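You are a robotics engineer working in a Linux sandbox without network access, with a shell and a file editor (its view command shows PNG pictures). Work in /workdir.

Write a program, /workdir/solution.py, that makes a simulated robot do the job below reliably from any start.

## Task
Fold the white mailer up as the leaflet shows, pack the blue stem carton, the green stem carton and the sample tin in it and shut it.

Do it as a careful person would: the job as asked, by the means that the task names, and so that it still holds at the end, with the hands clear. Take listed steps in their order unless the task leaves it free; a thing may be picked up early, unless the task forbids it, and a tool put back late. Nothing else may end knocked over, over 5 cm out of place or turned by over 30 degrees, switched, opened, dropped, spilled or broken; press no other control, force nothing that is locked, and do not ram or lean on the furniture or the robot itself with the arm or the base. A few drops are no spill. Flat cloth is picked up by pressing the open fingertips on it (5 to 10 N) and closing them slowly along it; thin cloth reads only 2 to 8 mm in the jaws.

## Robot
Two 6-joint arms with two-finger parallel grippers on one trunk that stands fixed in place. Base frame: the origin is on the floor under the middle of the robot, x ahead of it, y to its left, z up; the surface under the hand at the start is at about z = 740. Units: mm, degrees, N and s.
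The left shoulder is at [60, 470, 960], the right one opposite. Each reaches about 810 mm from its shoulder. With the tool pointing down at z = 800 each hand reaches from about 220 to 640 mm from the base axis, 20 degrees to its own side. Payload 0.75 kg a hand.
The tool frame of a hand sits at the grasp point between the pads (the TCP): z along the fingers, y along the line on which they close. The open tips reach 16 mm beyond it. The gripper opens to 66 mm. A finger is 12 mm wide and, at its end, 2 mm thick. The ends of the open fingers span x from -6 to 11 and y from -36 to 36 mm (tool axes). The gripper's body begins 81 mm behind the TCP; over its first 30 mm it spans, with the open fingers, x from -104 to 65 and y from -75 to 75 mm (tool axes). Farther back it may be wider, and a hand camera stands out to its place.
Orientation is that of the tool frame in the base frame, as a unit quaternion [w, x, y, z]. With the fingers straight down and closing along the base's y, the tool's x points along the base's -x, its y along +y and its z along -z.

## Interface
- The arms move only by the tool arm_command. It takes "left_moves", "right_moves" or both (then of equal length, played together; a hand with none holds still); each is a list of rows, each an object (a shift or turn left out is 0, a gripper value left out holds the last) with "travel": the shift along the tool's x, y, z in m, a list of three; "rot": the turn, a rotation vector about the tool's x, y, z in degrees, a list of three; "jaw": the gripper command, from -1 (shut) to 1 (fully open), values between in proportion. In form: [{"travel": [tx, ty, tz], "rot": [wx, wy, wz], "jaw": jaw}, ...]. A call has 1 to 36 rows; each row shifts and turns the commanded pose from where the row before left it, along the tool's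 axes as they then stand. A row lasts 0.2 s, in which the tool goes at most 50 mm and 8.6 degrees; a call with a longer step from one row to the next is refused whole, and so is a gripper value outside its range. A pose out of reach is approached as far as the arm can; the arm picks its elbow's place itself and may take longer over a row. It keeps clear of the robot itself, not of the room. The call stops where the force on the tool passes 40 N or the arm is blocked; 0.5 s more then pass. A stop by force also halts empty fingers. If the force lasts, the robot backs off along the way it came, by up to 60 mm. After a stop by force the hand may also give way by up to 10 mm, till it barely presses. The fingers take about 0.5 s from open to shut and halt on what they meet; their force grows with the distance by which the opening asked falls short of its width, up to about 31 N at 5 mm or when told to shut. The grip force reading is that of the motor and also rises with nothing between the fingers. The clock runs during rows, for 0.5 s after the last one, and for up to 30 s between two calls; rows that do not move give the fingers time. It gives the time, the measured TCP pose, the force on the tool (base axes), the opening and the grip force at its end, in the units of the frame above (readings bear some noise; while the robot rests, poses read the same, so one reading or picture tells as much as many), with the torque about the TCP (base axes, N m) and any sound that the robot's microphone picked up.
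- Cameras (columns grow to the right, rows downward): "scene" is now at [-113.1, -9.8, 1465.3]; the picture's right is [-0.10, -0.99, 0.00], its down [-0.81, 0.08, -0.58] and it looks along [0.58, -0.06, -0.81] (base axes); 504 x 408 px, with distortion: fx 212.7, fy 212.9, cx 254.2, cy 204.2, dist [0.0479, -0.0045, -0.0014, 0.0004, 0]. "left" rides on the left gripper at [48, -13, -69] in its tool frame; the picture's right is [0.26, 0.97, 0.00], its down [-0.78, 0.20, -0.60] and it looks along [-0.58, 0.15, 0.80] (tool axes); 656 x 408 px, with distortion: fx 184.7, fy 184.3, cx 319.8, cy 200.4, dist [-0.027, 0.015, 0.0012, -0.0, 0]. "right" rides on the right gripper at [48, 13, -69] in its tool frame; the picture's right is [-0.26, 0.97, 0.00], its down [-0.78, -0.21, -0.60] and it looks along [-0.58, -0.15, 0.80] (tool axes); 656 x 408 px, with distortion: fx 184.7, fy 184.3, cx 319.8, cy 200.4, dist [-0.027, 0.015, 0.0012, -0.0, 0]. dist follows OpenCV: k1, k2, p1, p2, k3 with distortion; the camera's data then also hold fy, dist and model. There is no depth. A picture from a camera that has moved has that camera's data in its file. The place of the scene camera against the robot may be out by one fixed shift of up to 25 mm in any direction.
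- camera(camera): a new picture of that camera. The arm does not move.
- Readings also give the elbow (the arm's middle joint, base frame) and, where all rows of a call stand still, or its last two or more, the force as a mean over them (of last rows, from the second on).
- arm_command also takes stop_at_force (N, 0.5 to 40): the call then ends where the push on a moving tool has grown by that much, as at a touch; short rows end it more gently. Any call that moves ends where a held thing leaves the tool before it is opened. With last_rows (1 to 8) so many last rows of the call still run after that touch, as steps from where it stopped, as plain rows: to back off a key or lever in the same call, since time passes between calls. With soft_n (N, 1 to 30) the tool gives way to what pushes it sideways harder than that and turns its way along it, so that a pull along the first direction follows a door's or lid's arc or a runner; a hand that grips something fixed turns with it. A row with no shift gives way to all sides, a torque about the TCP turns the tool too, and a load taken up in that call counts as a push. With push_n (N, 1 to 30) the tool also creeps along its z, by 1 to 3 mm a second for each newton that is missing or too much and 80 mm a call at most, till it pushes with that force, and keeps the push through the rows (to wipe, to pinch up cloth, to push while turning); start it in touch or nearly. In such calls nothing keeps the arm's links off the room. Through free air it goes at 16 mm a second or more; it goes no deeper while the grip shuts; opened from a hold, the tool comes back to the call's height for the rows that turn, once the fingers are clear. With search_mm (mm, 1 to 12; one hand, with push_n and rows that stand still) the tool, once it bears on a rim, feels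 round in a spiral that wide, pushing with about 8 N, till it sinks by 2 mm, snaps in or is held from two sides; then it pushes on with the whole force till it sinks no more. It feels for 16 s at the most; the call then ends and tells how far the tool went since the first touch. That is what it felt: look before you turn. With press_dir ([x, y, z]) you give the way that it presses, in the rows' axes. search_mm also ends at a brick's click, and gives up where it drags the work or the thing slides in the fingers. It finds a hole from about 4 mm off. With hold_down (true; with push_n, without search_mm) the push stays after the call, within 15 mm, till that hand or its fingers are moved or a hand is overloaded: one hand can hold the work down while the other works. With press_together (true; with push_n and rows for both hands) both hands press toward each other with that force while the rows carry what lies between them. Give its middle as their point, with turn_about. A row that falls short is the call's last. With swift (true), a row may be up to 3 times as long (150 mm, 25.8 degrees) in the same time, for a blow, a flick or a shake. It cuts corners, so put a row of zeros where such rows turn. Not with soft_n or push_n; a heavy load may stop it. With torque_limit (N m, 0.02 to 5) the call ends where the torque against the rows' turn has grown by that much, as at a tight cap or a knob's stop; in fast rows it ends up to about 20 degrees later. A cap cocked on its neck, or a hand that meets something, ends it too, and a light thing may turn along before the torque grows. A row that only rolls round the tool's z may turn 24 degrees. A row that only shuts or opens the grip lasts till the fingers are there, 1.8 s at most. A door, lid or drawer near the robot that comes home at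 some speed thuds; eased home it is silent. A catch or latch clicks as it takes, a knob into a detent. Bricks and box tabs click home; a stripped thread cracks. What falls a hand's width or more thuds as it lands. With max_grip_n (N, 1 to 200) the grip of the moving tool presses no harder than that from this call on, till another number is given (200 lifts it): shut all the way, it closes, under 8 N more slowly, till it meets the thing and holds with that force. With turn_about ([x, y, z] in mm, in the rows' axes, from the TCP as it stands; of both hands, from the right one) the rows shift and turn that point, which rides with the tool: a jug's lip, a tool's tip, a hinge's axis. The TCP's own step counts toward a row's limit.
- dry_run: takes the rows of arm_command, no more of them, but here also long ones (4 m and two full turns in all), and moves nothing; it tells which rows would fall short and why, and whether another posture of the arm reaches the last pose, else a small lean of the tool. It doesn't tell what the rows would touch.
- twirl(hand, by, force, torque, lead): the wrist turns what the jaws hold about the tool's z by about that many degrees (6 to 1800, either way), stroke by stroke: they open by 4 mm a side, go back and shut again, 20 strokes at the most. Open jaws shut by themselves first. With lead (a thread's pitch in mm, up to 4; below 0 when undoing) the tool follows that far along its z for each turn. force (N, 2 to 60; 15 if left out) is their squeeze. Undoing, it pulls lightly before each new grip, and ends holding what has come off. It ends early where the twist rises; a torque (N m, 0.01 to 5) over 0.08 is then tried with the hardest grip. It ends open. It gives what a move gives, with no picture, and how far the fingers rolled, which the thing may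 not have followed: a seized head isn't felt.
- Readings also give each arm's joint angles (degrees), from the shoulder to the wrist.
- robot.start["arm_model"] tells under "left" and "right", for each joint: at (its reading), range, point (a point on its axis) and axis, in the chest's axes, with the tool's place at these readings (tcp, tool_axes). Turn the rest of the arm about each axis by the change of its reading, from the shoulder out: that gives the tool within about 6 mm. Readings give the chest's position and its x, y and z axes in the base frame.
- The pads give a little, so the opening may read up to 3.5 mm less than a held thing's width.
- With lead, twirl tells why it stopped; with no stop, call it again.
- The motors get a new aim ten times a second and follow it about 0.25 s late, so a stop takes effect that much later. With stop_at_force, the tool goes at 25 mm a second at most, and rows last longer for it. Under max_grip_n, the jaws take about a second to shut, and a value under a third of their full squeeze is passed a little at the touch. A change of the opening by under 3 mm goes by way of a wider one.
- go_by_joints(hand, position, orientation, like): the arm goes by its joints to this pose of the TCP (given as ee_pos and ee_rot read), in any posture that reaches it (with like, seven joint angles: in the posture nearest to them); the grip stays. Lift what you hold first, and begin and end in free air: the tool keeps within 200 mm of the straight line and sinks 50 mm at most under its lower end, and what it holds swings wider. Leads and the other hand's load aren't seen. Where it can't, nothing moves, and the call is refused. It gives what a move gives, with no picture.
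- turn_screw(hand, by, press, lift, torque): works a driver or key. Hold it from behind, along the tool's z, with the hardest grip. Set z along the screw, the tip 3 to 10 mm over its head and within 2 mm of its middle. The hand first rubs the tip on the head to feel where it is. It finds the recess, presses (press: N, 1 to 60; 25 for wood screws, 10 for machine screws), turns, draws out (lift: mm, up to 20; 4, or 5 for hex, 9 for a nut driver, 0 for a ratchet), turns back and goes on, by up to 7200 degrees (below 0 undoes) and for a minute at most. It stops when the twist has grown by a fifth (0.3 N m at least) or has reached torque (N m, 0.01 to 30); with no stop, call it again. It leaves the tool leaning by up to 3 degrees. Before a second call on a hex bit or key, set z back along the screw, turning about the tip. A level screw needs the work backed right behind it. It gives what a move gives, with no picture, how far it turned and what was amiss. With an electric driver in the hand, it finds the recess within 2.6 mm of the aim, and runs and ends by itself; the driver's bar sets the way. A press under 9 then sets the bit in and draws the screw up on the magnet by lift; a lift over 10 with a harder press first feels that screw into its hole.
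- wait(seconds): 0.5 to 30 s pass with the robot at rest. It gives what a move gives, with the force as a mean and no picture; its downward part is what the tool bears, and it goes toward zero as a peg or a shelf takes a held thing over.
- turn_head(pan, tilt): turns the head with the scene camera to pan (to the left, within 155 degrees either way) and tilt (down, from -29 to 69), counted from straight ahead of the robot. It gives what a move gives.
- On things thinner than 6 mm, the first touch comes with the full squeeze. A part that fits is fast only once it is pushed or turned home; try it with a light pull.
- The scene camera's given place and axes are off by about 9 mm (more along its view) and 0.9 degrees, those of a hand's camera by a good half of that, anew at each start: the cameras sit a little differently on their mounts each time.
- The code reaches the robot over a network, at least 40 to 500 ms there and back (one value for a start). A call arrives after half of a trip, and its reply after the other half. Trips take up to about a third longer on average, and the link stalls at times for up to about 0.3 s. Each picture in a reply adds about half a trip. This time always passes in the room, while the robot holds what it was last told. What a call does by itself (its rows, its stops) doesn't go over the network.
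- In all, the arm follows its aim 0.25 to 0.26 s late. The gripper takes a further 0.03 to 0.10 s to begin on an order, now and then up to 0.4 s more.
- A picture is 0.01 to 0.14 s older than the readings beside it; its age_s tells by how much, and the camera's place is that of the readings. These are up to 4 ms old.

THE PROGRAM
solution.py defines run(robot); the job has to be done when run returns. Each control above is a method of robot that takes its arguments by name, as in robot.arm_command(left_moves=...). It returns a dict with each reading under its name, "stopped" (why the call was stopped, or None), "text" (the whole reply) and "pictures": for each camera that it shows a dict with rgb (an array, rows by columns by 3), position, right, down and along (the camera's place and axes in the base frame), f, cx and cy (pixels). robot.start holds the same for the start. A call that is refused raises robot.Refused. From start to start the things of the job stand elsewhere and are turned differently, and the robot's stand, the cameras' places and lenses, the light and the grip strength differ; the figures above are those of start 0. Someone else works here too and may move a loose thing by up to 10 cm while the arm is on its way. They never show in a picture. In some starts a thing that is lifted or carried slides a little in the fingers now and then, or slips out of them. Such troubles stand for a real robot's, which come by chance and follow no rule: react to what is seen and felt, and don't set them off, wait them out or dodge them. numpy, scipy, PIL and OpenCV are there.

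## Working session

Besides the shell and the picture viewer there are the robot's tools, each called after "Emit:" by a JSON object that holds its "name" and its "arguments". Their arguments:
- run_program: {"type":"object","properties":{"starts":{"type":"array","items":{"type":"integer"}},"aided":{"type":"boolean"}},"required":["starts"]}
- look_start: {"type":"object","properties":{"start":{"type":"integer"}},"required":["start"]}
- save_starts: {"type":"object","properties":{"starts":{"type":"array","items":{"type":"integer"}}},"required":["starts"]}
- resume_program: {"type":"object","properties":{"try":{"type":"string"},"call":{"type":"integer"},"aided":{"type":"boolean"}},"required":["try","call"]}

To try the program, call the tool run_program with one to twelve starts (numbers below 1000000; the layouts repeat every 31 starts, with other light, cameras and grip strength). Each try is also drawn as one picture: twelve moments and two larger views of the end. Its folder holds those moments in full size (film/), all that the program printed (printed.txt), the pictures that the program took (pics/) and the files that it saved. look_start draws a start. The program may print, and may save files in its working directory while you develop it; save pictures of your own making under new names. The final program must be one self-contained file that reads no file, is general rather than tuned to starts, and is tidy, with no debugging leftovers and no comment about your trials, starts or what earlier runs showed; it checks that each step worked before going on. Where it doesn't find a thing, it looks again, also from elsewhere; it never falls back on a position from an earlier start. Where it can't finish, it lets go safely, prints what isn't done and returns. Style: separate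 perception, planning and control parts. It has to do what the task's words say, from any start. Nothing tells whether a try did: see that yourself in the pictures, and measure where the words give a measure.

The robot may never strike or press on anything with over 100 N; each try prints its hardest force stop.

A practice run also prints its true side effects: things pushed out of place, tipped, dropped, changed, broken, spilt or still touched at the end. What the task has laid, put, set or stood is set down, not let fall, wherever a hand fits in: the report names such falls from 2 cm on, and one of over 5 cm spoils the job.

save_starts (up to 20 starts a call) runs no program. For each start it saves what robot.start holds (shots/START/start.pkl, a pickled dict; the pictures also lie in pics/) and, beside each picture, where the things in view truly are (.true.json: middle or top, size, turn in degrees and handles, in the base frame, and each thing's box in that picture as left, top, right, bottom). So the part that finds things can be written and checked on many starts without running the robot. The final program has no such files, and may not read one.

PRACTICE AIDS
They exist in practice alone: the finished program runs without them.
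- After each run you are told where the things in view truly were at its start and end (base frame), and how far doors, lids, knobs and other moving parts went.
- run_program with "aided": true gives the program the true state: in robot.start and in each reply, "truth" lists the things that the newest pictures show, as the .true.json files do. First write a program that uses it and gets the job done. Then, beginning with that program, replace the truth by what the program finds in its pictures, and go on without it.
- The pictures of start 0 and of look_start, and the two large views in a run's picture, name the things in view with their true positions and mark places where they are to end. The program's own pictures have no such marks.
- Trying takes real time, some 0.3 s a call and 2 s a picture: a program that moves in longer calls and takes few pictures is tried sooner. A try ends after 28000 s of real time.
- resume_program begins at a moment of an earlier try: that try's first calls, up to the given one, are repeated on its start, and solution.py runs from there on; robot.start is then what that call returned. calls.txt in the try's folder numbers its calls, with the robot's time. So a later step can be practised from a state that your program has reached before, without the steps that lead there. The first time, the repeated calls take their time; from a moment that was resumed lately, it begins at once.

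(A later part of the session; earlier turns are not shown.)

```bash
cd /workdir && cat src/20_arm.py src/40_control.py
```

```text
# ======================================================================
# Models: the arms
# ======================================================================
# A hand's pose is that of its tool frame moved to the middle of the fingertips.

JOINT_AXES = np.array([UP, Y_AXIS, Y_AXIS, X_AXIS, Y_AXIS, X_AXIS])
LINKS = np.array([(0, 0, 0), (59.55, 0, 300), (200, 0, 0), (100, 0, 0), (69.74, 0, 0), (130, 0, 0)], float)
JOINT_RANGE = np.array([(-170, 170), (-100, 69), (-78, 86), (-170, 170), (-102, 123), (-172, 172)], float)
FLANGE_TO_TOOL = turn(Y_AXIS * 90)
TOOL_TO_TIP = pose((3.0, 0.0, 16.0))
FULL_OPENING = 66.0

FINGER_WEDGE = np.array([(x * half, y, z) for half, ys, z in ((4.9, (0, 1.5), 0), (18, (0, 22), -55))
                         for x in (-1, 1) for y in ys], float)
FINGER_ROOT = cuboid((-18, 26), (0, 29), (-97, -52))
HAND_BODY = [cuboid((-26, 32), (-75, 75), (-128, -97)), cuboid((-25, 25), (-30, 30), (-216, -128)),
             cuboid((-107, -25), (-24, 24), (-145, -97)), cuboid((35, 62), (-28, 28), (-112, -80))]


def finger_blocks(opening):
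    """Convex blocks of both fingers, in the hand's frame."""
    return [(block + (0, opening / 2, 0)) * (1, side, 1)
            for block in (FINGER_WEDGE, FINGER_ROOT) for side in (-1, 1)]


class ArmModel:
    """Kinematics of one arm, as its motors read it and as it truly is."""

    # Joint offsets, shift and lean of the base, link lengths, shift and turn of the camera.
    ERROR_SPREAD = np.array([1.5, 1.5, 1.5, 3, 1.5, 1.5, 3, 3, 3, .5, .5, 1, 1, 5, 5, 5, .5, .5, .5])

    def __init__(self, shoulder, camera_mount):
        self.shoulder = np.array(shoulder, float)
        self.camera_mount = camera_mount
        self.errors = np.zeros(len(self.ERROR_SPREAD))

    def chain(self, joints, errors=None):
        """The hand's pose, and a point on each joint's axis with the axis."""
        errors = self.errors if errors is None else errors
        point, rotation = self.shoulder + errors[6:9], turn((errors[9], errors[10], 0))
        stretch = (1, 1 + errors[11] / 306, 1 + errors[12] / 200, 1, 1, 1)
        points, axes = [], []
        for axis, link, angle, scale in zip(JOINT_AXES, LINKS, joints + errors[:6], stretch):
            points.append(point)
            axes.append(rotation @ axis)
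            rotation = rotation @ turn(axis * angle)
            point = point + rotation @ link * scale
        return pose(point, rotation @ FLANGE_TO_TOOL) @ TOOL_TO_TIP, np.array(points), np.array(axes)

    def hand(self, joints, errors=None):
        return self.chain(joints, errors)[0]

    def tool_as_read(self, joints):
        return self.hand(joints, 0 * self.errors) @ inverse(TOOL_TO_TIP)

    def mount(self, errors=None):
        return nudged(self.camera_mount, (self.errors if errors is None else errors)[13:])

    def camera(self, joints, errors=None):
        return self.hand(joints, errors) @ self.mount(errors)

    def jacobian(self, joints, errors=None):
        hand, points, axes = self.chain(joints, errors)
        return hand, np.r_[np.cross(axes, hand[:3, 3] - points).T * RAD, axes.T]

    def solve(self, target, joints, errors=None):
        """Joints near the given ones that put the hand at the target, or None."""
        for _ in range(40):
            hand, jacobian = self.jacobian(joints, errors)
            miss = difference(target, hand)
            if np.abs(miss).max() < 0.01:
                return joints
            step = np.linalg.solve(jacobian.T @ jacobian + 1e-4 * np.eye(6), jacobian.T @ miss)
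            joints = joints + step * min(1, 20 / np.abs(step).max())
        return None

    def posture(self, target):
        """The elbow-up joints for a hand pose, or None where it is out of reach."""
        flange = target[:3, :3] @ FLANGE_TO_TOOL.T
        wrist = (target @ inverse(TOOL_TO_TIP))[:3, 3] - flange @ LINKS[4:].sum(0) - self.shoulder
        upper, fore, span = np.linalg.norm(LINKS[1]), LINKS[2:4, 0].sum(), np.linalg.norm(wrist)
        if not 150 < span < upper + fore:
            return None
        rise = np.arcsin(wrist[2] / span)
        upper_rise = rise + np.arccos((upper ** 2 + span ** 2 - fore ** 2) / (2 * upper * span))
        fore_rise = rise - np.arccos((fore ** 2 + span ** 2 - upper ** 2) / (2 * fore * span))
        waist = np.arctan2(wrist[1], wrist[0]) / RAD
        shoulder = (np.arctan2(LINKS[1, 2], LINKS[1, 0]) - upper_rise) / RAD
        rest = (turn(UP * waist) @ turn(-Y_AXIS * fore_rise / RAD)).T @ flange
        wrist_joints = np.array([np.arctan2(rest[1, 0], -rest[2, 0]), np.arccos(np.clip(rest[0, 0], -1, 1)),
                                 np.arctan2(rest[0, 1], rest[0, 2])]) / RAD
        if abs(wrist_joints[0]) > 115:
            wrist_joints = wrapped(wrist_joints * (1, -1, 1) + (180, 0, 180))
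        joints = self.solve(target, np.r_[waist, shoulder, -fore_rise / RAD - shoulder, wrist_joints] - self.errors[:6])
        return joints if joints is not None and self.margin(joints) >= 0 else None

    @staticmethod
    def margin(joints):
        """How far the joints are from the ends of their ranges."""
        return min((joints - JOINT_RANGE[:, 0]).min(), (JOINT_RANGE[:, 1] - joints).min())

    def weight_torques(self, joints):
        """Torque (N m) of the arm's own weight about each joint."""
        hand, points, axes = self.chain(joints)
        masses = [(1, 0.8, 0.3 * points[1] + 0.7 * points[2]), (2, 0.8, (points[2] + points[3]) / 2),
                  (3, 0.32, (points[3] + points[4]) / 2), (4, 0.41, (points[4] + 2 * points[5]) / 3),
                  (5, 0.7, apply(hand, (-21, 0, -108)))]
        torques = np.zeros(6)
        for joint, mass, centre in masses:
            moments = np.cross(centre - points[:joint + 1], -UP * mass * 0.00981)
            torques[:joint + 1] += (moments * axes[:joint + 1]).sum(1)
        return torques

    def blocks(self, joints, opening):
        """Convex blocks of the fingers, the hand and the arm, in the world."""
        hand, points, _ = self.chain(joints)
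        ball = 40 * np.r_[np.eye(3), -np.eye(3), unit(cuboid((-1, 1), (-1, 1), (-1, 1)))]
        limbs = [np.r_[points[2] + ball, points[4] + ball], np.r_[points[1] + 1.8 * ball, points[2] + 1.8 * ball]]
        return [apply(hand, block) for block in finger_blocks(opening) + HAND_BODY] + limbs
# ======================================================================
# Control: soft arms that follow paths of the true fingertips
# ======================================================================

JOINT_STIFFNESS = np.array([4.0, 4.6, 4.0, 0.8, 1.5, 0.5])  # N m per degree
FINEST_STEP = np.array([0.06, 0.1, 0.15, 0.3, 0.25, 0.5])  # degrees
TRIM_RANGE = np.array([10.0, 20.0, 5.0, 2.0, 2.0, 2.0])  # degrees of travel over which a trim fades
ROWS_PER_CALL = 36
FAST, STEADY, SLOW = 36.0, 12.0, 5.0  # mm per row


def reported_tool(reply, hand):
    w, x, y, z = reply[f"{hand}_ee_rot"]
    return pose(reply[f"{hand}_ee_pos"], Rotation.from_quat((x, y, z, w)).as_matrix())


def jaw_command(opening):
    return float(np.clip(2 * opening / FULL_OPENING - 1, -1, 1))


class Arm:
    """One arm's readings and commands; it aims ahead of the sag and friction of its joints."""

    def __init__(self, hand, start):
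        self.name = hand
        shoulder = np.add(start["chest position"], start["arm_model"][hand]["point"][1])
        mount = inverse(reported_tool(start, hand) @ TOOL_TO_TIP) @ reported_camera(start["pictures"][hand])
        self.model = ArmModel(shoulder, mount)
        self.mirror = np.sign(start["arm_model"][hand]["axis"][0][2])
        # How far each joint rests beyond its aim after it went down (first row) or up.
        self.lag_table = np.array([(0.18, 0.0, 0.55, 0.4, 0.45, 0.3), (-0.18, 0.5, -0.3, -0.2, -0.15, -0.3)])
        self.lag_samples = []
        self.read(start)
        self.restart()

    def read(self, reply):
        waist, shoulder, _, elbow, roll, pitch, twist = reply[f"{self.name}_joint angles"]
        joints = np.array([waist * self.mirror, shoulder, elbow - 90, roll * self.mirror, pitch, twist * self.mirror])
        hand, jacobian = self.model.jacobian(joints, 0 * self.model.errors)
        miss = difference(reported_tool(reply, self.name) @ TOOL_TO_TIP, hand)
        self.joints = joints + np.linalg.solve(jacobian.T @ jacobian + 4 * np.eye(6), jacobian.T @ miss)
        self.opening = reply[f"{self.name}_grip_width"]

    def restart(self):
        """Take the measured pose as the commanded one, as the robot does after a stop."""
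        self.aim, self.goal = self.joints.copy(), self.joints.copy()
        self.way, self.push, self.trim = np.zeros(6), np.zeros(3), np.zeros((2, 6))

    @property
    def pose(self):
        return self.model.hand(self.joints)

    @property
    def goal_pose(self):
        return self.model.hand(self.goal)

    def lifting_lag(self, joints):
        return np.array([0, 0.25 * self.model.weight_torques(joints)[1], 0, 0, 0, 0])

    def learn_lag(self):
        """Refine the lag table after a move through free air."""
        lag = self.joints - self.aim - self.lifting_lag(self.joints) * (self.way < 0)
        self.lag_samples = self.lag_samples or [self.lag_table.copy()] * 2
        self.lag_samples.append(np.where([self.way < -0.99, self.way > 0.99], lag, np.nan))
        middle = np.nanmedian(self.lag_samples, 0)
        self.lag_table = np.nanmean(np.clip(self.lag_samples, middle - 0.5, middle + 0.5), 0)

    def correction(self):
        """The command row that takes out what the last move through free air has missed."""
        wanted = self.goal
        jacobian = self.model.jacobian(wanted)[1] * np.repeat((1.0, 0.5), 3)[:, None]
        miss = np.linalg.solve(jacobian.T @ jacobian + 2 * np.eye(6), jacobian.T @ jacobian @ (self.joints - wanted))
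        self.trim += np.where([self.way < -0.99, self.way > 0.99], miss, 0)
        self.goal = np.where(np.abs(miss) > FINEST_STEP, wanted + miss, wanted)
        return self.row_to(self.aim_for(wanted, self.push))

    def aim_for(self, joints, push):
        """The aim that brings the arm to these joints while it pushes with a force."""
        self.way = np.clip(self.way + (joints - self.goal) / 0.08, -1, 1)
        self.trim *= np.exp(-np.abs(joints - self.goal) / TRIM_RANGE)
        down, up = self.lag_table + self.trim + (self.lifting_lag(joints), np.zeros(6))
        lag = (up + down) / 2 + self.way * (up - down) / 2
        torques = self.model.jacobian(joints)[1][:3].T @ push / RAD / 1000
        self.goal, self.push = joints, push
        return np.clip(joints - lag + torques / JOINT_STIFFNESS, *JOINT_RANGE.T)

    def rows_needed(self, aim):
        step = difference(self.model.tool_as_read(aim), self.model.tool_as_read(self.aim))
        return int(max(np.linalg.norm(step[:3]) / 46, np.linalg.norm(step[3:]) / 8)) + 1

    def row_to(self, aim):
        step = inverse(self.model.tool_as_read(self.aim)) @ self.model.tool_as_read(aim)
        self.aim = aim
        return {"travel": (step[:3, 3] / 1000).tolist(), "rot": turn_vector(step[:3, :3]).tolist()}


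class Hands:
    """Moves one hand or both along straight lines between poses."""

    def __init__(self, robot):
        self.robot = robot
        self.arms = {hand: Arm(hand, robot.start) for hand in HANDS}
        self.heard = []

    def __getitem__(self, hand):
        return self.arms[hand]

    def take(self, reply):
        for arm in self.arms.values():
            arm.read(reply)
        return reply

    def send(self, rows, **options):
        """Play rows for one hand or both; tell whether they ran to their end."""
        count = len(next(iter(rows.values())))
        for first in range(0, count, ROWS_PER_CALL):
            moves = {f"{hand}_moves": part[first:first + ROWS_PER_CALL] for hand, part in rows.items()}
            if self.take(self.robot.arm_command(**moves, **options))["stopped"]:
                for arm in self.arms.values():
                    arm.restart()
                raise StepFailed("a hand met more force than it may")
        return True

    def play(self, joint_paths, pushes=None, opening=None, **options):
        rows = {hand: [] for hand in joint_paths}
        for index, together in enumerate(zip(*joint_paths.values())):
            push = np.zeros(3) if pushes is None else pushes[index]
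            aims = {hand: self[hand].aim_for(joints, push) for hand, joints in zip(rows, together)}
            count = max(self[hand].rows_needed(aim) for hand, aim in aims.items())
            for hand, aim in aims.items():
                rows[hand] += map(self[hand].row_to, np.linspace(self[hand].aim, aim, count + 1)[1:])
        if opening is not None:
            for hand in rows:
                rows[hand][0]["jaw"] = jaw_command(opening)
        return self.send(rows, **options)

    def follow(self, paths, pace=STEADY, push=(0, 0, 0), **options):
        """Lead the hands through their lists of poses, pushing with one force or with one for each pose."""
        joint_paths = {hand: [self[hand].goal] for hand in paths}
        waypoints = list(zip(*paths.values()))
        pushes = [self[next(iter(paths))].push]
        for targets, force in zip(waypoints, np.broadcast_to(push, (len(waypoints), 3))):
            starts = [self[hand].model.hand(joint_paths[hand][-1]) for hand in paths]
            steps = [difference(target, start) for target, start in zip(targets, starts)]
            count = int(max(max(np.linalg.norm(step[:3]) / pace, np.linalg.norm(step[3:]) / 4.5) for step in steps)) + 1
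            pushes += [pushes[-1] + (force - pushes[-1]) * min(1, index / min(count, 3)) for index in range(1, count + 1)]
            for hand, start, step in zip(paths, starts, steps):
                for index in range(1, count + 1):
                    joints = self[hand].model.solve(nudged(start, step * index / count), joint_paths[hand][-1])
                    if joints is None or ArmModel.margin(joints) < -1:
                        raise StepFailed(f"the {hand} hand cannot reach that far")
                    joint_paths[hand].append(joints)
        return self.play({hand: path[1:] for hand, path in joint_paths.items()}, pushes[1:], **options)

    def move(self, hand, *poses, **options):
        return self.follow({hand: poses}, **options)

    def swing(self, targets, **options):
        """Go through free air to the given poses, each joint turning evenly."""
        ends = {hand: self[hand].model.posture(target) for hand, target in targets.items()}
        count = 1
        for hand, end in ends.items():
            if end is None:
                raise StepFailed(f"the {hand} hand cannot reach that far")
            poses = [self[hand].model.hand(joints) for joints in np.linspace(self[hand].goal, end, 9)]
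            for step in map(difference, poses[1:], poses):
                count = max(count, 8 * np.linalg.norm(step[:3]) / 28, 8 * np.linalg.norm(step[3:]) / 4.5)
        done = self.play({hand: np.linspace(self[hand].goal, end, int(count) + 2)[1:] for hand, end in ends.items()},
                         **options)
        if done:
            self.rest()
            for hand in targets:
                self[hand].learn_lag()
        return done

    def settle(self, hand, tolerance=1.0, tries=3):
        """Correct a hand in free air until its fingertips are where they were sent."""
        arm = self[hand]
        for _ in range(tries):
            if np.linalg.norm(difference(arm.pose, arm.goal_pose)[:3]) > tolerance:
                self.send({hand: [arm.correction(), {}]})

    def restart_at(self, hand, target):
        """Go through free air by an absolute command, which makes the commanded pose known."""
        arm = self[hand]
        joints = arm.model.posture(target)
        tool = arm.model.tool_as_read(joints)
        x, y, z, w = Rotation.from_matrix(tool[:3, :3]).as_quat().tolist()
        waist, shoulder, elbow, roll, pitch, twist = (joints * (arm.mirror, 1, 1, arm.mirror, 1, arm.mirror)).tolist()
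        way = np.sign(joints - arm.joints)
        self.take(self.robot.go_by_joints(hand=hand, position=tool[:3, 3].tolist(), orientation=[w, x, y, z],
                                          like=[waist, shoulder, 0, elbow + 90, roll, pitch, twist]))
        arm.restart()
        arm.aim, arm.way = joints, way

    def rest(self, seconds=0.5):
        return self.take(self.robot.wait(seconds=seconds))

    def grip(self, hand, opening, **options):
        return self.send({hand: [{"jaw": jaw_command(opening)}, {}]}, **options)

    def close_gently(self, hand, opening):
        openings = np.linspace(self[hand].opening, opening, max(2, int(abs(self[hand].opening - opening) / 3.5) + 1))
        return self.send({hand: [{"jaw": jaw_command(value), "travel": [0, 0, 1e-6]} for value in openings[1:]]})
```

```bash
cd /workdir && cat src/50_plan.py src/60_job.py && cat solution.py && cat dev/dv.py && cat o
```

```text
# ======================================================================
# Planning
# ======================================================================


def attitude(along, camera_side):
    """The hand's rotation with the fingers along one direction and its camera toward another."""
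    z = unit(along)
    y = unit(np.cross(z, camera_side))
    return np.c_[np.cross(y, z), y, z]


def parking_pose(hand):
    return pose((330, -SIDE[hand] * 400, TABLE_Z + 240), attitude(-UP, -X_AXIS))


def survey_poses(model, mailer, count=9):
    """Poses from which a hand's camera sees the flat blank, chosen to reveal the arm's errors."""
    middle = apply(mailer.frame, (0, 40, 0))
    outward = unit((middle - model.shoulder) * (1, 1, 0))
    sideways = np.cross(UP, outward)
    random = np.random.default_rng(0)
    options = []
    for _ in range(3000):
        lean, sway, twist, ahead, aside, height = random.uniform((-.4, -.8, -170, -130, -130, 70),
                                                                 (1.1, .8, 170, 100, 130, 160))
        rotation = attitude(lean * outward + sway * sideways - UP, -outward) @ turn(UP * twist)
        target = pose(middle + ahead * outward + aside * sideways + height * UP, rotation)
        camera = target @ model.camera_mount
        sight = camera[:3, :3] @ unit((0, -0.25, 1))
        if sight[2] > -0.7 or sight @ unit(middle - camera[:3, 3]) < 0.93:
            continue
        joints = model.posture(target)
        if joints is not None and model.margin(joints) > 8 and joints[4] > 20 and (target[0, 3] > 340 or height > 130):
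            effects = [difference(model.camera(joints, errors), camera)
                       for errors in model.errors + np.diag(ArmModel.ERROR_SPREAD) * 0.1]
            options.append((target, joints, np.array(effects) * 10 / np.repeat((0.5, 0.15), 3)))
        if len(options) == 80:
            break
    information, chosen = np.eye(len(ArmModel.ERROR_SPREAD)), []
    for _ in range(min(count, len(options))):
        gains = [np.linalg.slogdet(information + effects @ effects.T)[1] for _, _, effects in options]
        chosen.append(options.pop(int(np.argmax(gains))))
        information = information + chosen[-1][2] @ chosen[-1][2].T
    return [target for target, joints, _ in sorted(chosen, key=lambda option: option[1][5])]


def for_hand(hand, frame):
    """A pose in the mailer's frame that was laid out for the right hand, for either hand."""
    return frame if hand == "right" else np.diag((-1.0, 1, 1, 1)) @ frame @ np.diag((1.0, -1, 1, 1))


def stance(hand, along, camera_side):
    """A hand's rotation in the mailer's frame, given as for the right hand."""
    return for_hand(hand, pose(rotation=attitude(along, camera_side)))[:3, :3]


def finger_points(opening):
    """Points along the edges of both fingers, in the hand's frame."""
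    share = np.linspace(0, 1, 20)[:, None, None, None]
    return np.concatenate([(share * block[:, None] + (1 - share) * block[None]).reshape(-1, 3)
                           for block in finger_blocks(opening)])


def touching(mailer, name, spot, rotation, face=-1, opening=0.0):
    """The hand's pose with the shut fingers, or one open one, against a panel's outer (-1) or inner face."""
    panel_frame = mailer.panel_frames()[name]
    rotation, normal = mailer.frame[:3, :3] @ rotation, panel_frame[:3, 2] * face
    hand = fingertip_at(apply(panel_frame, (*spot, 0)), rotation, opening, normal)
    points = finger_points(opening)
    points = apply(inverse(panel_frame) @ hand, points[points[:, 1] * (rotation[:, 1] @ normal) * opening >= 0])
    depth = (-face * points[PANELS[name].outside_by(points) < 0, 2]).max()
    return shifted(hand, normal * (depth + HALF_THICK))


def folding_force(mailer, crease, name, spot):
    """The force at a spot of a panel that bends a crease on."""
    frames, hinge = mailer.panel_frames(), PANELS[crease]
    way = np.cross(frames[crease][:3, :3] @ hinge.axis, apply(frames[name], (*spot, 0)) - apply(frames[crease], hinge.pivot))
    return way / (way @ way) * CREASE_STRENGTH * np.ptp(hinge.outline @ hinge.axis[:2])


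def angles_between(first, last, step=5.0):
    return np.linspace(first, last, int(abs(last - first) / step) + 2)


def edge_path(mailer, name, spot, rotation, angles, press, opening):
    """Poses in which the pad of the outer finger carries a panel's free edge along its arc."""
    outward = np.cross(UP, PANELS[name].axis)
    corner = np.array([-4.9 * np.clip(30 * rotation[2, 0], -1, 1), np.sign(rotation[:, 1] @ outward) * opening / 2, 0])
    rotation = mailer.frame[:3, :3] @ rotation
    edge = np.r_[spot, -HALF_THICK]
    corner[2] = np.clip(apply(mailer.panel_frames()[name], edge)[2] - TABLE_Z, 0, 12) / rotation[2, 2]
    frames = [mailer.changed({name: angle}).panel_frames()[name] for angle in angles]
    return [pose(apply(frame, edge - press * outward) - rotation @ corner, rotation) for frame in frames]


def fingertip_at(point, rotation, opening, toward):
    """The hand's pose that puts the inner edge of the fingertip lying toward a direction at a point."""
    return pose(point - rotation[:, 1] * np.sign(rotation[:, 1] @ toward) * opening / 2, rotation)
# ======================================================================
# The job
# ======================================================================


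class Workplace:
    """The robot's hands and cameras, and what it knows of the mailer."""

    def __init__(self, robot):
        self.robot = robot
        self.hands = Hands(robot)
        self.mailer = None
        self.scene_step = np.zeros(6)

    def view(self, camera, spread=(0.5, 0.15)):
        picture = self.robot.camera(camera=camera)["pictures"][camera]
        if camera == "scene":
            view = View(picture, nudged(reported_camera(picture), self.scene_step), spread)
        else:
            view = View(picture, self.hands[camera].model.camera(self.hands[camera].joints), spread)
        for hand, arm in self.hands.arms.items():
            blocks = arm.model.blocks(arm.joints, arm.opening)
            view.hide(blocks[:4] if hand == camera else blocks)
        return view

    def calibrate(self):
        for hand in HANDS:
            self.hands.restart_at(hand, parking_pose(hand))
        self.hands.take(self.robot.turn_head(pan=-10, tilt=52))
        scene = self.view("scene", (9, 0.9))
        fit = find_flat_blank(scene)
        print('scene', fit.agreement, fit.mailer)
        calibration = Calibration({hand: self.hands[hand].model for hand in HANDS}, fit.mailer)
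        for hand in ("right", "left"):
            arm, views = self.hands[hand], []
            for target in survey_poses(arm.model, calibration.mailer):
                self.hands.swing({hand: target})
                known = sum(sighting[0] == hand for sighting in calibration.sightings)
                views.append(self.view(hand, (10, 6 if known < 3 else 2)))
                fit = locate_camera(views[-1], calibration.mailer)
                print(hand, round(fit.agreement, 2), fit.found.sum())
                if fit.agreement > 0.85 and fit.found.sum() > 100:
                    calibration.add_sighting(hand, arm.joints, fit)
                    calibration.solve()
            mount, information, agreement = locate_fingers(views, arm.model.camera_mount, arm.opening)
            print('fingers', agreement, difference(mount, arm.model.camera_mount), arm.model.errors[13:])
            calibration.add_mount(hand, mount, information)
            print(calibration.solve(), arm.model.errors)
            self.hands.swing({hand: parking_pose(hand)})
        self.mailer = calibration.mailer
        fit = locate_camera(scene, self.mailer)
        self.scene_step = difference(fit.cameras[0], scene.reported)
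        print('scene', fit.agreement, self.scene_step, self.mailer)

    def at(self, hand, position, along, camera_side):
        return self.mailer.frame @ for_hand(hand, pose(position, attitude(along, camera_side)))

    def withdraw(self, hand, height=150):
        here = self.hands[hand].goal_pose
        self.hands.move(hand, shifted(here, 10 * UP), pace=SLOW)
        self.hands.move(hand, shifted(here, max(11, TABLE_Z + height - here[2, 3]) * UP), pace=25)

    def hold_down(self, hand, spot, lean, opening=40, height=110):
        """Press the card on the table with both fingertips; spot and lean are given as for the right hand."""
        target = self.at(hand, (*spot, HALF_THICK + 4.9 * np.sin(np.arctan(np.hypot(*lean)))), (*lean, -1), (*lean, 0))
        self.hands.swing({hand: shifted(target, height * UP)}, opening=opening)
        self.hands.move(hand, shifted(target, 8 * UP), pace=25)
        self.hands.move(hand, target, pace=3, push=-18 * UP)

    def brace(self, hand, force):
        self.hands.move(hand, self.hands[hand].goal_pose, push=self.mailer.frame[:3, :3] @ force - 18 * UP)

    def lift_edge(self, hand, name, spot, rotation, angle, press=12, height=80):
        def beside():
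            return edge_path(self.mailer, name, spot, rotation, [self.mailer[name]], -3, FULL_OPENING)[0]

        self.hands.swing({hand: shifted(beside(), height * UP)}, opening=FULL_OPENING)
        self.look(hand)
        self.hands.move(hand, shifted(beside(), 8 * UP), pace=20)
        self.hands.move(hand, beside(), pace=2.5, push=-2 * UP)
        opening = FULL_OPENING - 2 * (press + 3)
        self.hands.close_gently(hand, opening)
        angles = angles_between(self.mailer[name] + 5, angle)
        self.trace(hand, edge_path(self.mailer, name, spot, rotation, angles, press, opening), name, pace=2, push=UP)
        self.hands.grip(hand, FULL_OPENING)

    def trace(self, hand, path, name, **options):
        self.hands.move(hand, *path, **options)
import sys; sys.path.insert(0,'/workdir/dev')
from dv import *
@main
def run(robot):
    w=begin(robot,('024_start14',89)); H=w.hands
    for wall,s in (('back',1),('front',-1)):
        ear=f'right {wall} ear'
        w.hold_down('left',*(((5,5),(-.3,.42)) if s>0 else ((10,0),(-.75,0))))
        w.brace('left',(3,0,0)); tips(w,'left')
        STEP[0]=0
        R=stance('right',(-.22,0,-1),(0,-1,0))
        for k in range(4):
            if w.mailer[ear]>6.5: break
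            w.lift_edge('right',ear,(135.1,s*75),R,*((44,11) if w.mailer[ear]<2.5 else (34,6)))
            w.withdraw('right',70); w.look('right')
        save(w)
        M=w.mailer; B=M.frame; op=66
        R=stance('right',(-1.45,0,-1),(0,-1,0))
        def at(p): return B@fingertip_at(np.multiply(p,(1,s,1)),R,op,-UP)
        H.swing({'right':at((145,88,40))},opening=op); H.move('right',at((141,88,8))); H.move('right',at((140,88,1.5)),pace=3); H.settle('right',1.5)
        STEP[0]=1; y=106-3*s
        w.trace('right',[at(p) for p in ((125,88,2),(100,y,2.5),(80,y,2.5),(73,y,3))],ear,pace=4,push=[0*UP]*3+[2*UP-4*B[:3,0]])
        def arc(A,x=72): return [touching(M.changed({wall:a}),wall,(x,s*y),turn((s*max(0,a-15)*.6,0,0))@R,opening=op) for a in A]
        def force(A): return [folding_force(M.changed({wall:a}),wall,wall,(70,s*105)) for a in A]
        P(clear(w,{'right':(arc([95])[0],op),'left':(H['left'].pose,40)},M.changed({wall:95,ear:30})))
        STEP[0]=3; A=angles_between(15,95)
        w.trace('right',arc(A),ear,pace=3,push=force(A))
        H.rest(4); w.view('right')
        STEP[0]=0
        w.trace('right',arc(angles_between(95,45)),ear,pace=6)
        g=H['right'].goal_pose; H.move('right',shifted(g,-90*g[:3,2])); w.look('right','scene')
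        w.withdraw('left',110)
        save(w)
"""dev harness: loads src/*.py as module `sol`, logs calls, keeps checkpoints"""
import sys,glob,types,pickle,os,time,numpy as np
np.set_printoptions(suppress=True,linewidth=200,precision=2)
sol=types.ModuleType('sol');sys.modules['sol']=sol
for f in sorted(glob.glob('/workdir/src/*.py')): exec(compile(open(f).read(),f,'exec'),sol.__dict__)
globals().update({k:v for k,v in sol.__dict__.items() if not k.startswith('__')})
def load(p):
    out=[];f=open(p,'rb')
    while True:
        try: out.append(pickle.load(f))
        except EOFError: return out
class Log:
    def __init__(s,robot,n=0):
        s.r=robot; s.start=robot.start; s.Refused=robot.Refused; s.f=open('log.pkl','wb'); pickle.dump(('start',{},robot.start),s.f); s.last=robot.start; s.n=n; s.truth={}; s.w=None; s.fresh=set()
    def note(s,name,**k):
        pickle.dump(('note',dict(name=name,n=s.n,**k),None),s.f); s.f.flush()
    def __getattr__(s,n):
        def f(**k):
            r=getattr(s.r,n)(**k); s.n+=1; pickle.dump((n,dict(k,n=s.n),r),s.f); s.f.flush()
            if 'left_ee_pos' in r: s.last=r
            if r.get('stopped'): P('STOP',s.n,r['stopped'][:95])
            for l in r['text'].split('\n'):
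                if n!='camera' and not l.startswith(('time','left_','right_','chest','head','stop','left joints','right joints')): P('  >>',s.n,l)
            if r.get('truth'):
                s.fresh={t['name'] for t in r['truth']}; s.truth.update({t['name']:t for t in r['truth']})
            return r
        return f
_out=None
def P(*a):
    global _out
    if _out is None: _out=open('out.txt','w')
    def f(x):
        if isinstance(x,dict): return '{'+', '.join(f'{short(k)} {v:.1f}' if isinstance(v,(float,int)) else f'{k} {v}' for k,v in x.items() if not isinstance(v,(float,int)) or abs(v)>.25)+'}'
        if isinstance(x,float): return f'{x:.2f}'
        return x
    print(*map(f,a),file=_out,flush=True)
def short(k): return k.replace('left ','L').replace('right ','R').replace('front ear','fe').replace('back ear','be')
TN={'front':'front wall','back':'back wall','lid':'lid','tuck':'tuck flap'}
for s_ in HANDS: TN.update({f'{s_} front ear':f'{s_} front ear',f'{s_} back ear':f'{s_} back ear',f'{s_} wing':f'{s_} lid wing',f'{s_} outer':f'{s_} outer wall',f'{s_} top':f'{s_} wall top',f'{s_} inner':f'{s_} inner wall'})
def true_state(T,only=None):
    m={}
    if 'white mailer' in T:
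        t=T['white mailer'];m.update(x=t['centre'][0],y=t['centre'][1],yaw=t['yaw'],dz=t['centre'][2]-741.5 if t['centre'][2]>742 else 0,tilt=t['tilt'])
    for k,n in TN.items():
        n='white mailer '+n
        if n in T and (only is None or n in only): m[k]=T[n]['now']
    return m
def tell(w,label=''):
    r=w.robot;P(r.n,label,'t',r.last['time'],true_state(r.truth,r.fresh))
    r.note('state',label=label,truth=true_state(r.truth),mailer=dict(w.mailer or {}),arms={h:(a.model,a.joints,a.opening) for h,a in w.hands.arms.items()})
def tips(w,*hs):
    B=inverse(w.mailer.frame)
    for h in hs or HANDS: P('    ',h,'tip',(B@w.hands[h].pose)[:3,3].round(1),'goal',(B@w.hands[h].goal_pose)[:3,3].round(1),'F',(B[:3,:3]@w.robot.last[h+'_contact_force']).round(),'w',w.hands[h].opening)
def save(w,label=''):
    r=w.robot;w.robot=w.hands.robot=None
    os.makedirs('/workdir/ck',exist_ok=True) if os.access('/workdir',os.W_OK) else 0
    pickle.dump((w,r.n,r.truth,r.last['time']),open(f'ck_{r.n}.pkl','wb'));w.robot=w.hands.robot=r;P('CHECKPOINT',label,os.path.basename(os.getcwd()),r.n)
def begin(robot,ck=None):
    sol.print=P
    if ck is None: w=sol.Workplace(Log(robot))
    else:
        w,n,T,t=pickle.load(open(f'/workdir/runs/{ck[0]}/ck_{ck[1]}.pkl','rb'));w.robot=w.hands.robot=Log(robot,n);w.robot.truth=T
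        if 'left_ee_pos' in robot.start:
            j=w.hands['right'].joints;w.hands.take(robot.start);P('resumed',t,robot.start['time'],abs(j-w.hands['right'].joints).max())
    return w
_view=sol.Workplace.view
def view(self,camera,*a,**k):
    v=_view(self,camera,*a,**k);r=self.robot
    r.note('view',cam=camera,camera=v.camera,spread=v.spread,truth=true_state(r.truth),fresh=true_state(r.truth,r.fresh),mailer=dict(self.mailer or {}),arms={h:(a.model,a.joints,a.opening) for h,a in self.hands.arms.items()});return v
sol.Workplace.view=view

_take=sol.Hands.take
def take(self,reply):
    r=_take(self,reply)
    if hasattr(self.robot,'note'): self.robot.note('servo',truth=true_state(self.robot.truth),d={h:(a.goal.copy(),a.aim.copy(),a.way.copy(),a.joints.copy(),a.push.copy(),a.opening) for h,a in self.arms.items()})
    return r
sol.Hands.take=take

# ---- clearance helpers
from scipy.spatial import ConvexHull
def planes(b): return np.unique(ConvexHull(b).equations.round(5),axis=0)
def sdf(b,p): e=planes(b); return (p@e[:,:3].T+e[:,3]).max(1)
def dense(b,n=7):
    s=np.linspace(0,1,n)[:,None,None,None]; return (s*b[:,None]+(1-s)*b[None]).reshape(-1,3)
PP={}
for i_,(n_,p_) in enumerate(PANELS.items()):
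    lo,hi=p_.outline.min(0),p_.outline.max(0); g=cuboid(np.arange(lo[0],hi[0],3),np.arange(lo[1],hi[1],3),[0])
    PP[n_]=np.r_[g[p_.outside_by(g)<0],EDGES.points[EDGES.panel==i_]]
BN=['f-','f+','r-','r+','rail','wrist','mount','cam','fore','upper']
PLATFORM=cuboid((-300,200),(-700,700),(600,833))
def clear(w,state,mailer=None,lim=8):
    """state {hand:(pose,opening)}"""
    out=[];bl={}
    for h in HANDS:
        a=w.hands[h]
        if h in state:
            j=a.model.posture(state[h][0])
            if j is None: out.append(f'{h} UNREACHABLE'); continue
            if a.model.margin(j)<8 or abs(j[4])<12: out.append(f'{h} joints {j.round()}')
            bl[h]=a.model.blocks(j,state[h][1])
        else: bl[h]=a.model.blocks(a.joints,a.opening)
    for h in bl:
        if h not in state: continue
        for n,b in zip(BN[:9],bl[h]):
            if n[0]!='f' or n=='fore':
                if b[:,2].min()-TABLE_Z<lim: out.append(f'{h[0]}.{n}-table {b[:,2].min()-TABLE_Z:.0f}')
            d=sdf(PLATFORM,dense(b)).min()
            if d<lim+8: out.append(f'{h[0]}.{n}-platform {d:.0f}')
            for pn,f in (mailer or w.mailer).panel_frames().items():
                d=sdf(b,apply(f,PP[pn])).min()-1.5
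                if d<(lim if n[:2] not in('f-','f+') else 2): out.append(f'{h[0]}.{n}-{short(pn)} {d:.0f}')
    if len(bl)==2:
        d=min((min(sdf(a,dense(b)).min(),sdf(b,dense(a)).min()),m,n) for m,a in zip(BN[:9],bl['left']) for n,b in zip(BN[:9],bl['right']))
        if d[0]<25: out.append(f'l.{d[1]}-r.{d[2]} {d[0]:.0f}')
    return '; '.join(out)
def truth(w,*names):
    t=true_state(w.robot.truth,w.robot.fresh); return {short(k):t.get(k,'?') for k in names}
def mir(h,T): return T if h=='right' else np.diag((-1,1,1,1.))@T@np.diag((1,-1,1,1.))
def fin(p,R,op,toward): return pose(np.array(p,float)-R[:,1]*np.sign(R[:,1]@toward)*op/2-R[:,0]*np.clip(R[:,0]@toward*30,-1,1)*4.9,R)
def ftip(w,h,toward):
    T=inverse(w.mailer.frame)@w.hands[h].pose; return (T[:3,3]+T[:3,1]*np.sign(T[:3,1]@toward)*w.hands[h].opening/2+T[:3,0]*np.clip(T[:3,0]@toward*10,-1,1)*4.9).round(1)
def sync(w):
    t=true_state(w.robot.truth); w.mailer=w.mailer.changed({k:v for k,v in t.items() if k in CREASES})
STEP=[0]
def trace(self,hand,path,name,**o):
    n=STEP[0] or len(path); out=[]
    ch=[name]; pu=np.broadcast_to(o.pop('push',(0,0,0)),(len(path),3))
    while PANELS[ch[-1]].parent!='floor': ch.append(PANELS[ch[-1]].parent)
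    for i in range(0,len(path),n):
        ok=self.hands.move(hand,*path[i:i+n],push=pu[i:i+n],**o); t=true_state(self.robot.truth); a=self.hands[hand]
        out.append(' '.join(f'{t.get(k,0):.0f}' for k in ch)+(f' T{t["tilt"]}' if t['tilt'] else '')+' e'+str((self.mailer.frame[:3,:3].T@(a.pose-a.goal_pose)[:3,3]).round().astype(int)).replace(' ',',').replace(',,',',').replace('[,','['))
        if not ok: break
    P(self.robot.n,'/'.join(map(short,ch)),' | '.join(out),'@',t['x'],t['y'],t['yaw'],t['tilt'])
sol.Workplace.trace=trace
def look(self,*cams,names=()):
    views=[self.view(c) for c in cams]; sync(self); t=true_state(self.robot.truth)
    off=self.__dict__.setdefault('off',{k:self.mailer[k]-t[k] for k in('x','y','yaw')})
    g=self.mailer.changed({k:t[k]+off[k] for k in off})
    f=Fit(views,g,{'x':2,'y':2,'yaw':1},(5,3,2,2)); self.mailer=f.mailer; P(self.robot.n,'look',f.agreement,self.mailer)
if not hasattr(sol.Workplace,'look'): sol.Workplace.look=look
_play=sol.Hands.play
def play(self,joint_paths,*a,**k):
    msg=set()
    for h,p in joint_paths.items():
        p=np.array([self[h].goal]+list(p))
        if abs(np.diff(p,axis=0)).max()>9: msg.add(f'{h} joint step {abs(np.diff(p,axis=0)).max(0).round()} pitch {abs(p[:,4]).min():.0f}')
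        if p[:,2].min()<-42: msg.add(f'{h} far {p[:,2].min():.0f}')
    if msg: P('  !!',self.robot.n+1,*msg)
    return _play(self,joint_paths,*a,**k)
sol.Hands.play=play
def main(f):
    def run(robot):
        try: f(robot)
        except Exception as e:
            import traceback; P('EXC',repr(e),[f'{os.path.basename(t.filename)}:{t.lineno}' for t in traceback.extract_tb(e.__traceback__)])
    return run
#!/bin/bash
d=$(ls -d /workdir/runs/* | tail -1); n=$(basename $d | cut -d_ -f1); for d in /workdir/runs/${n}_*; do echo "== $d"; cat $d/out.txt; done; date +%T
```

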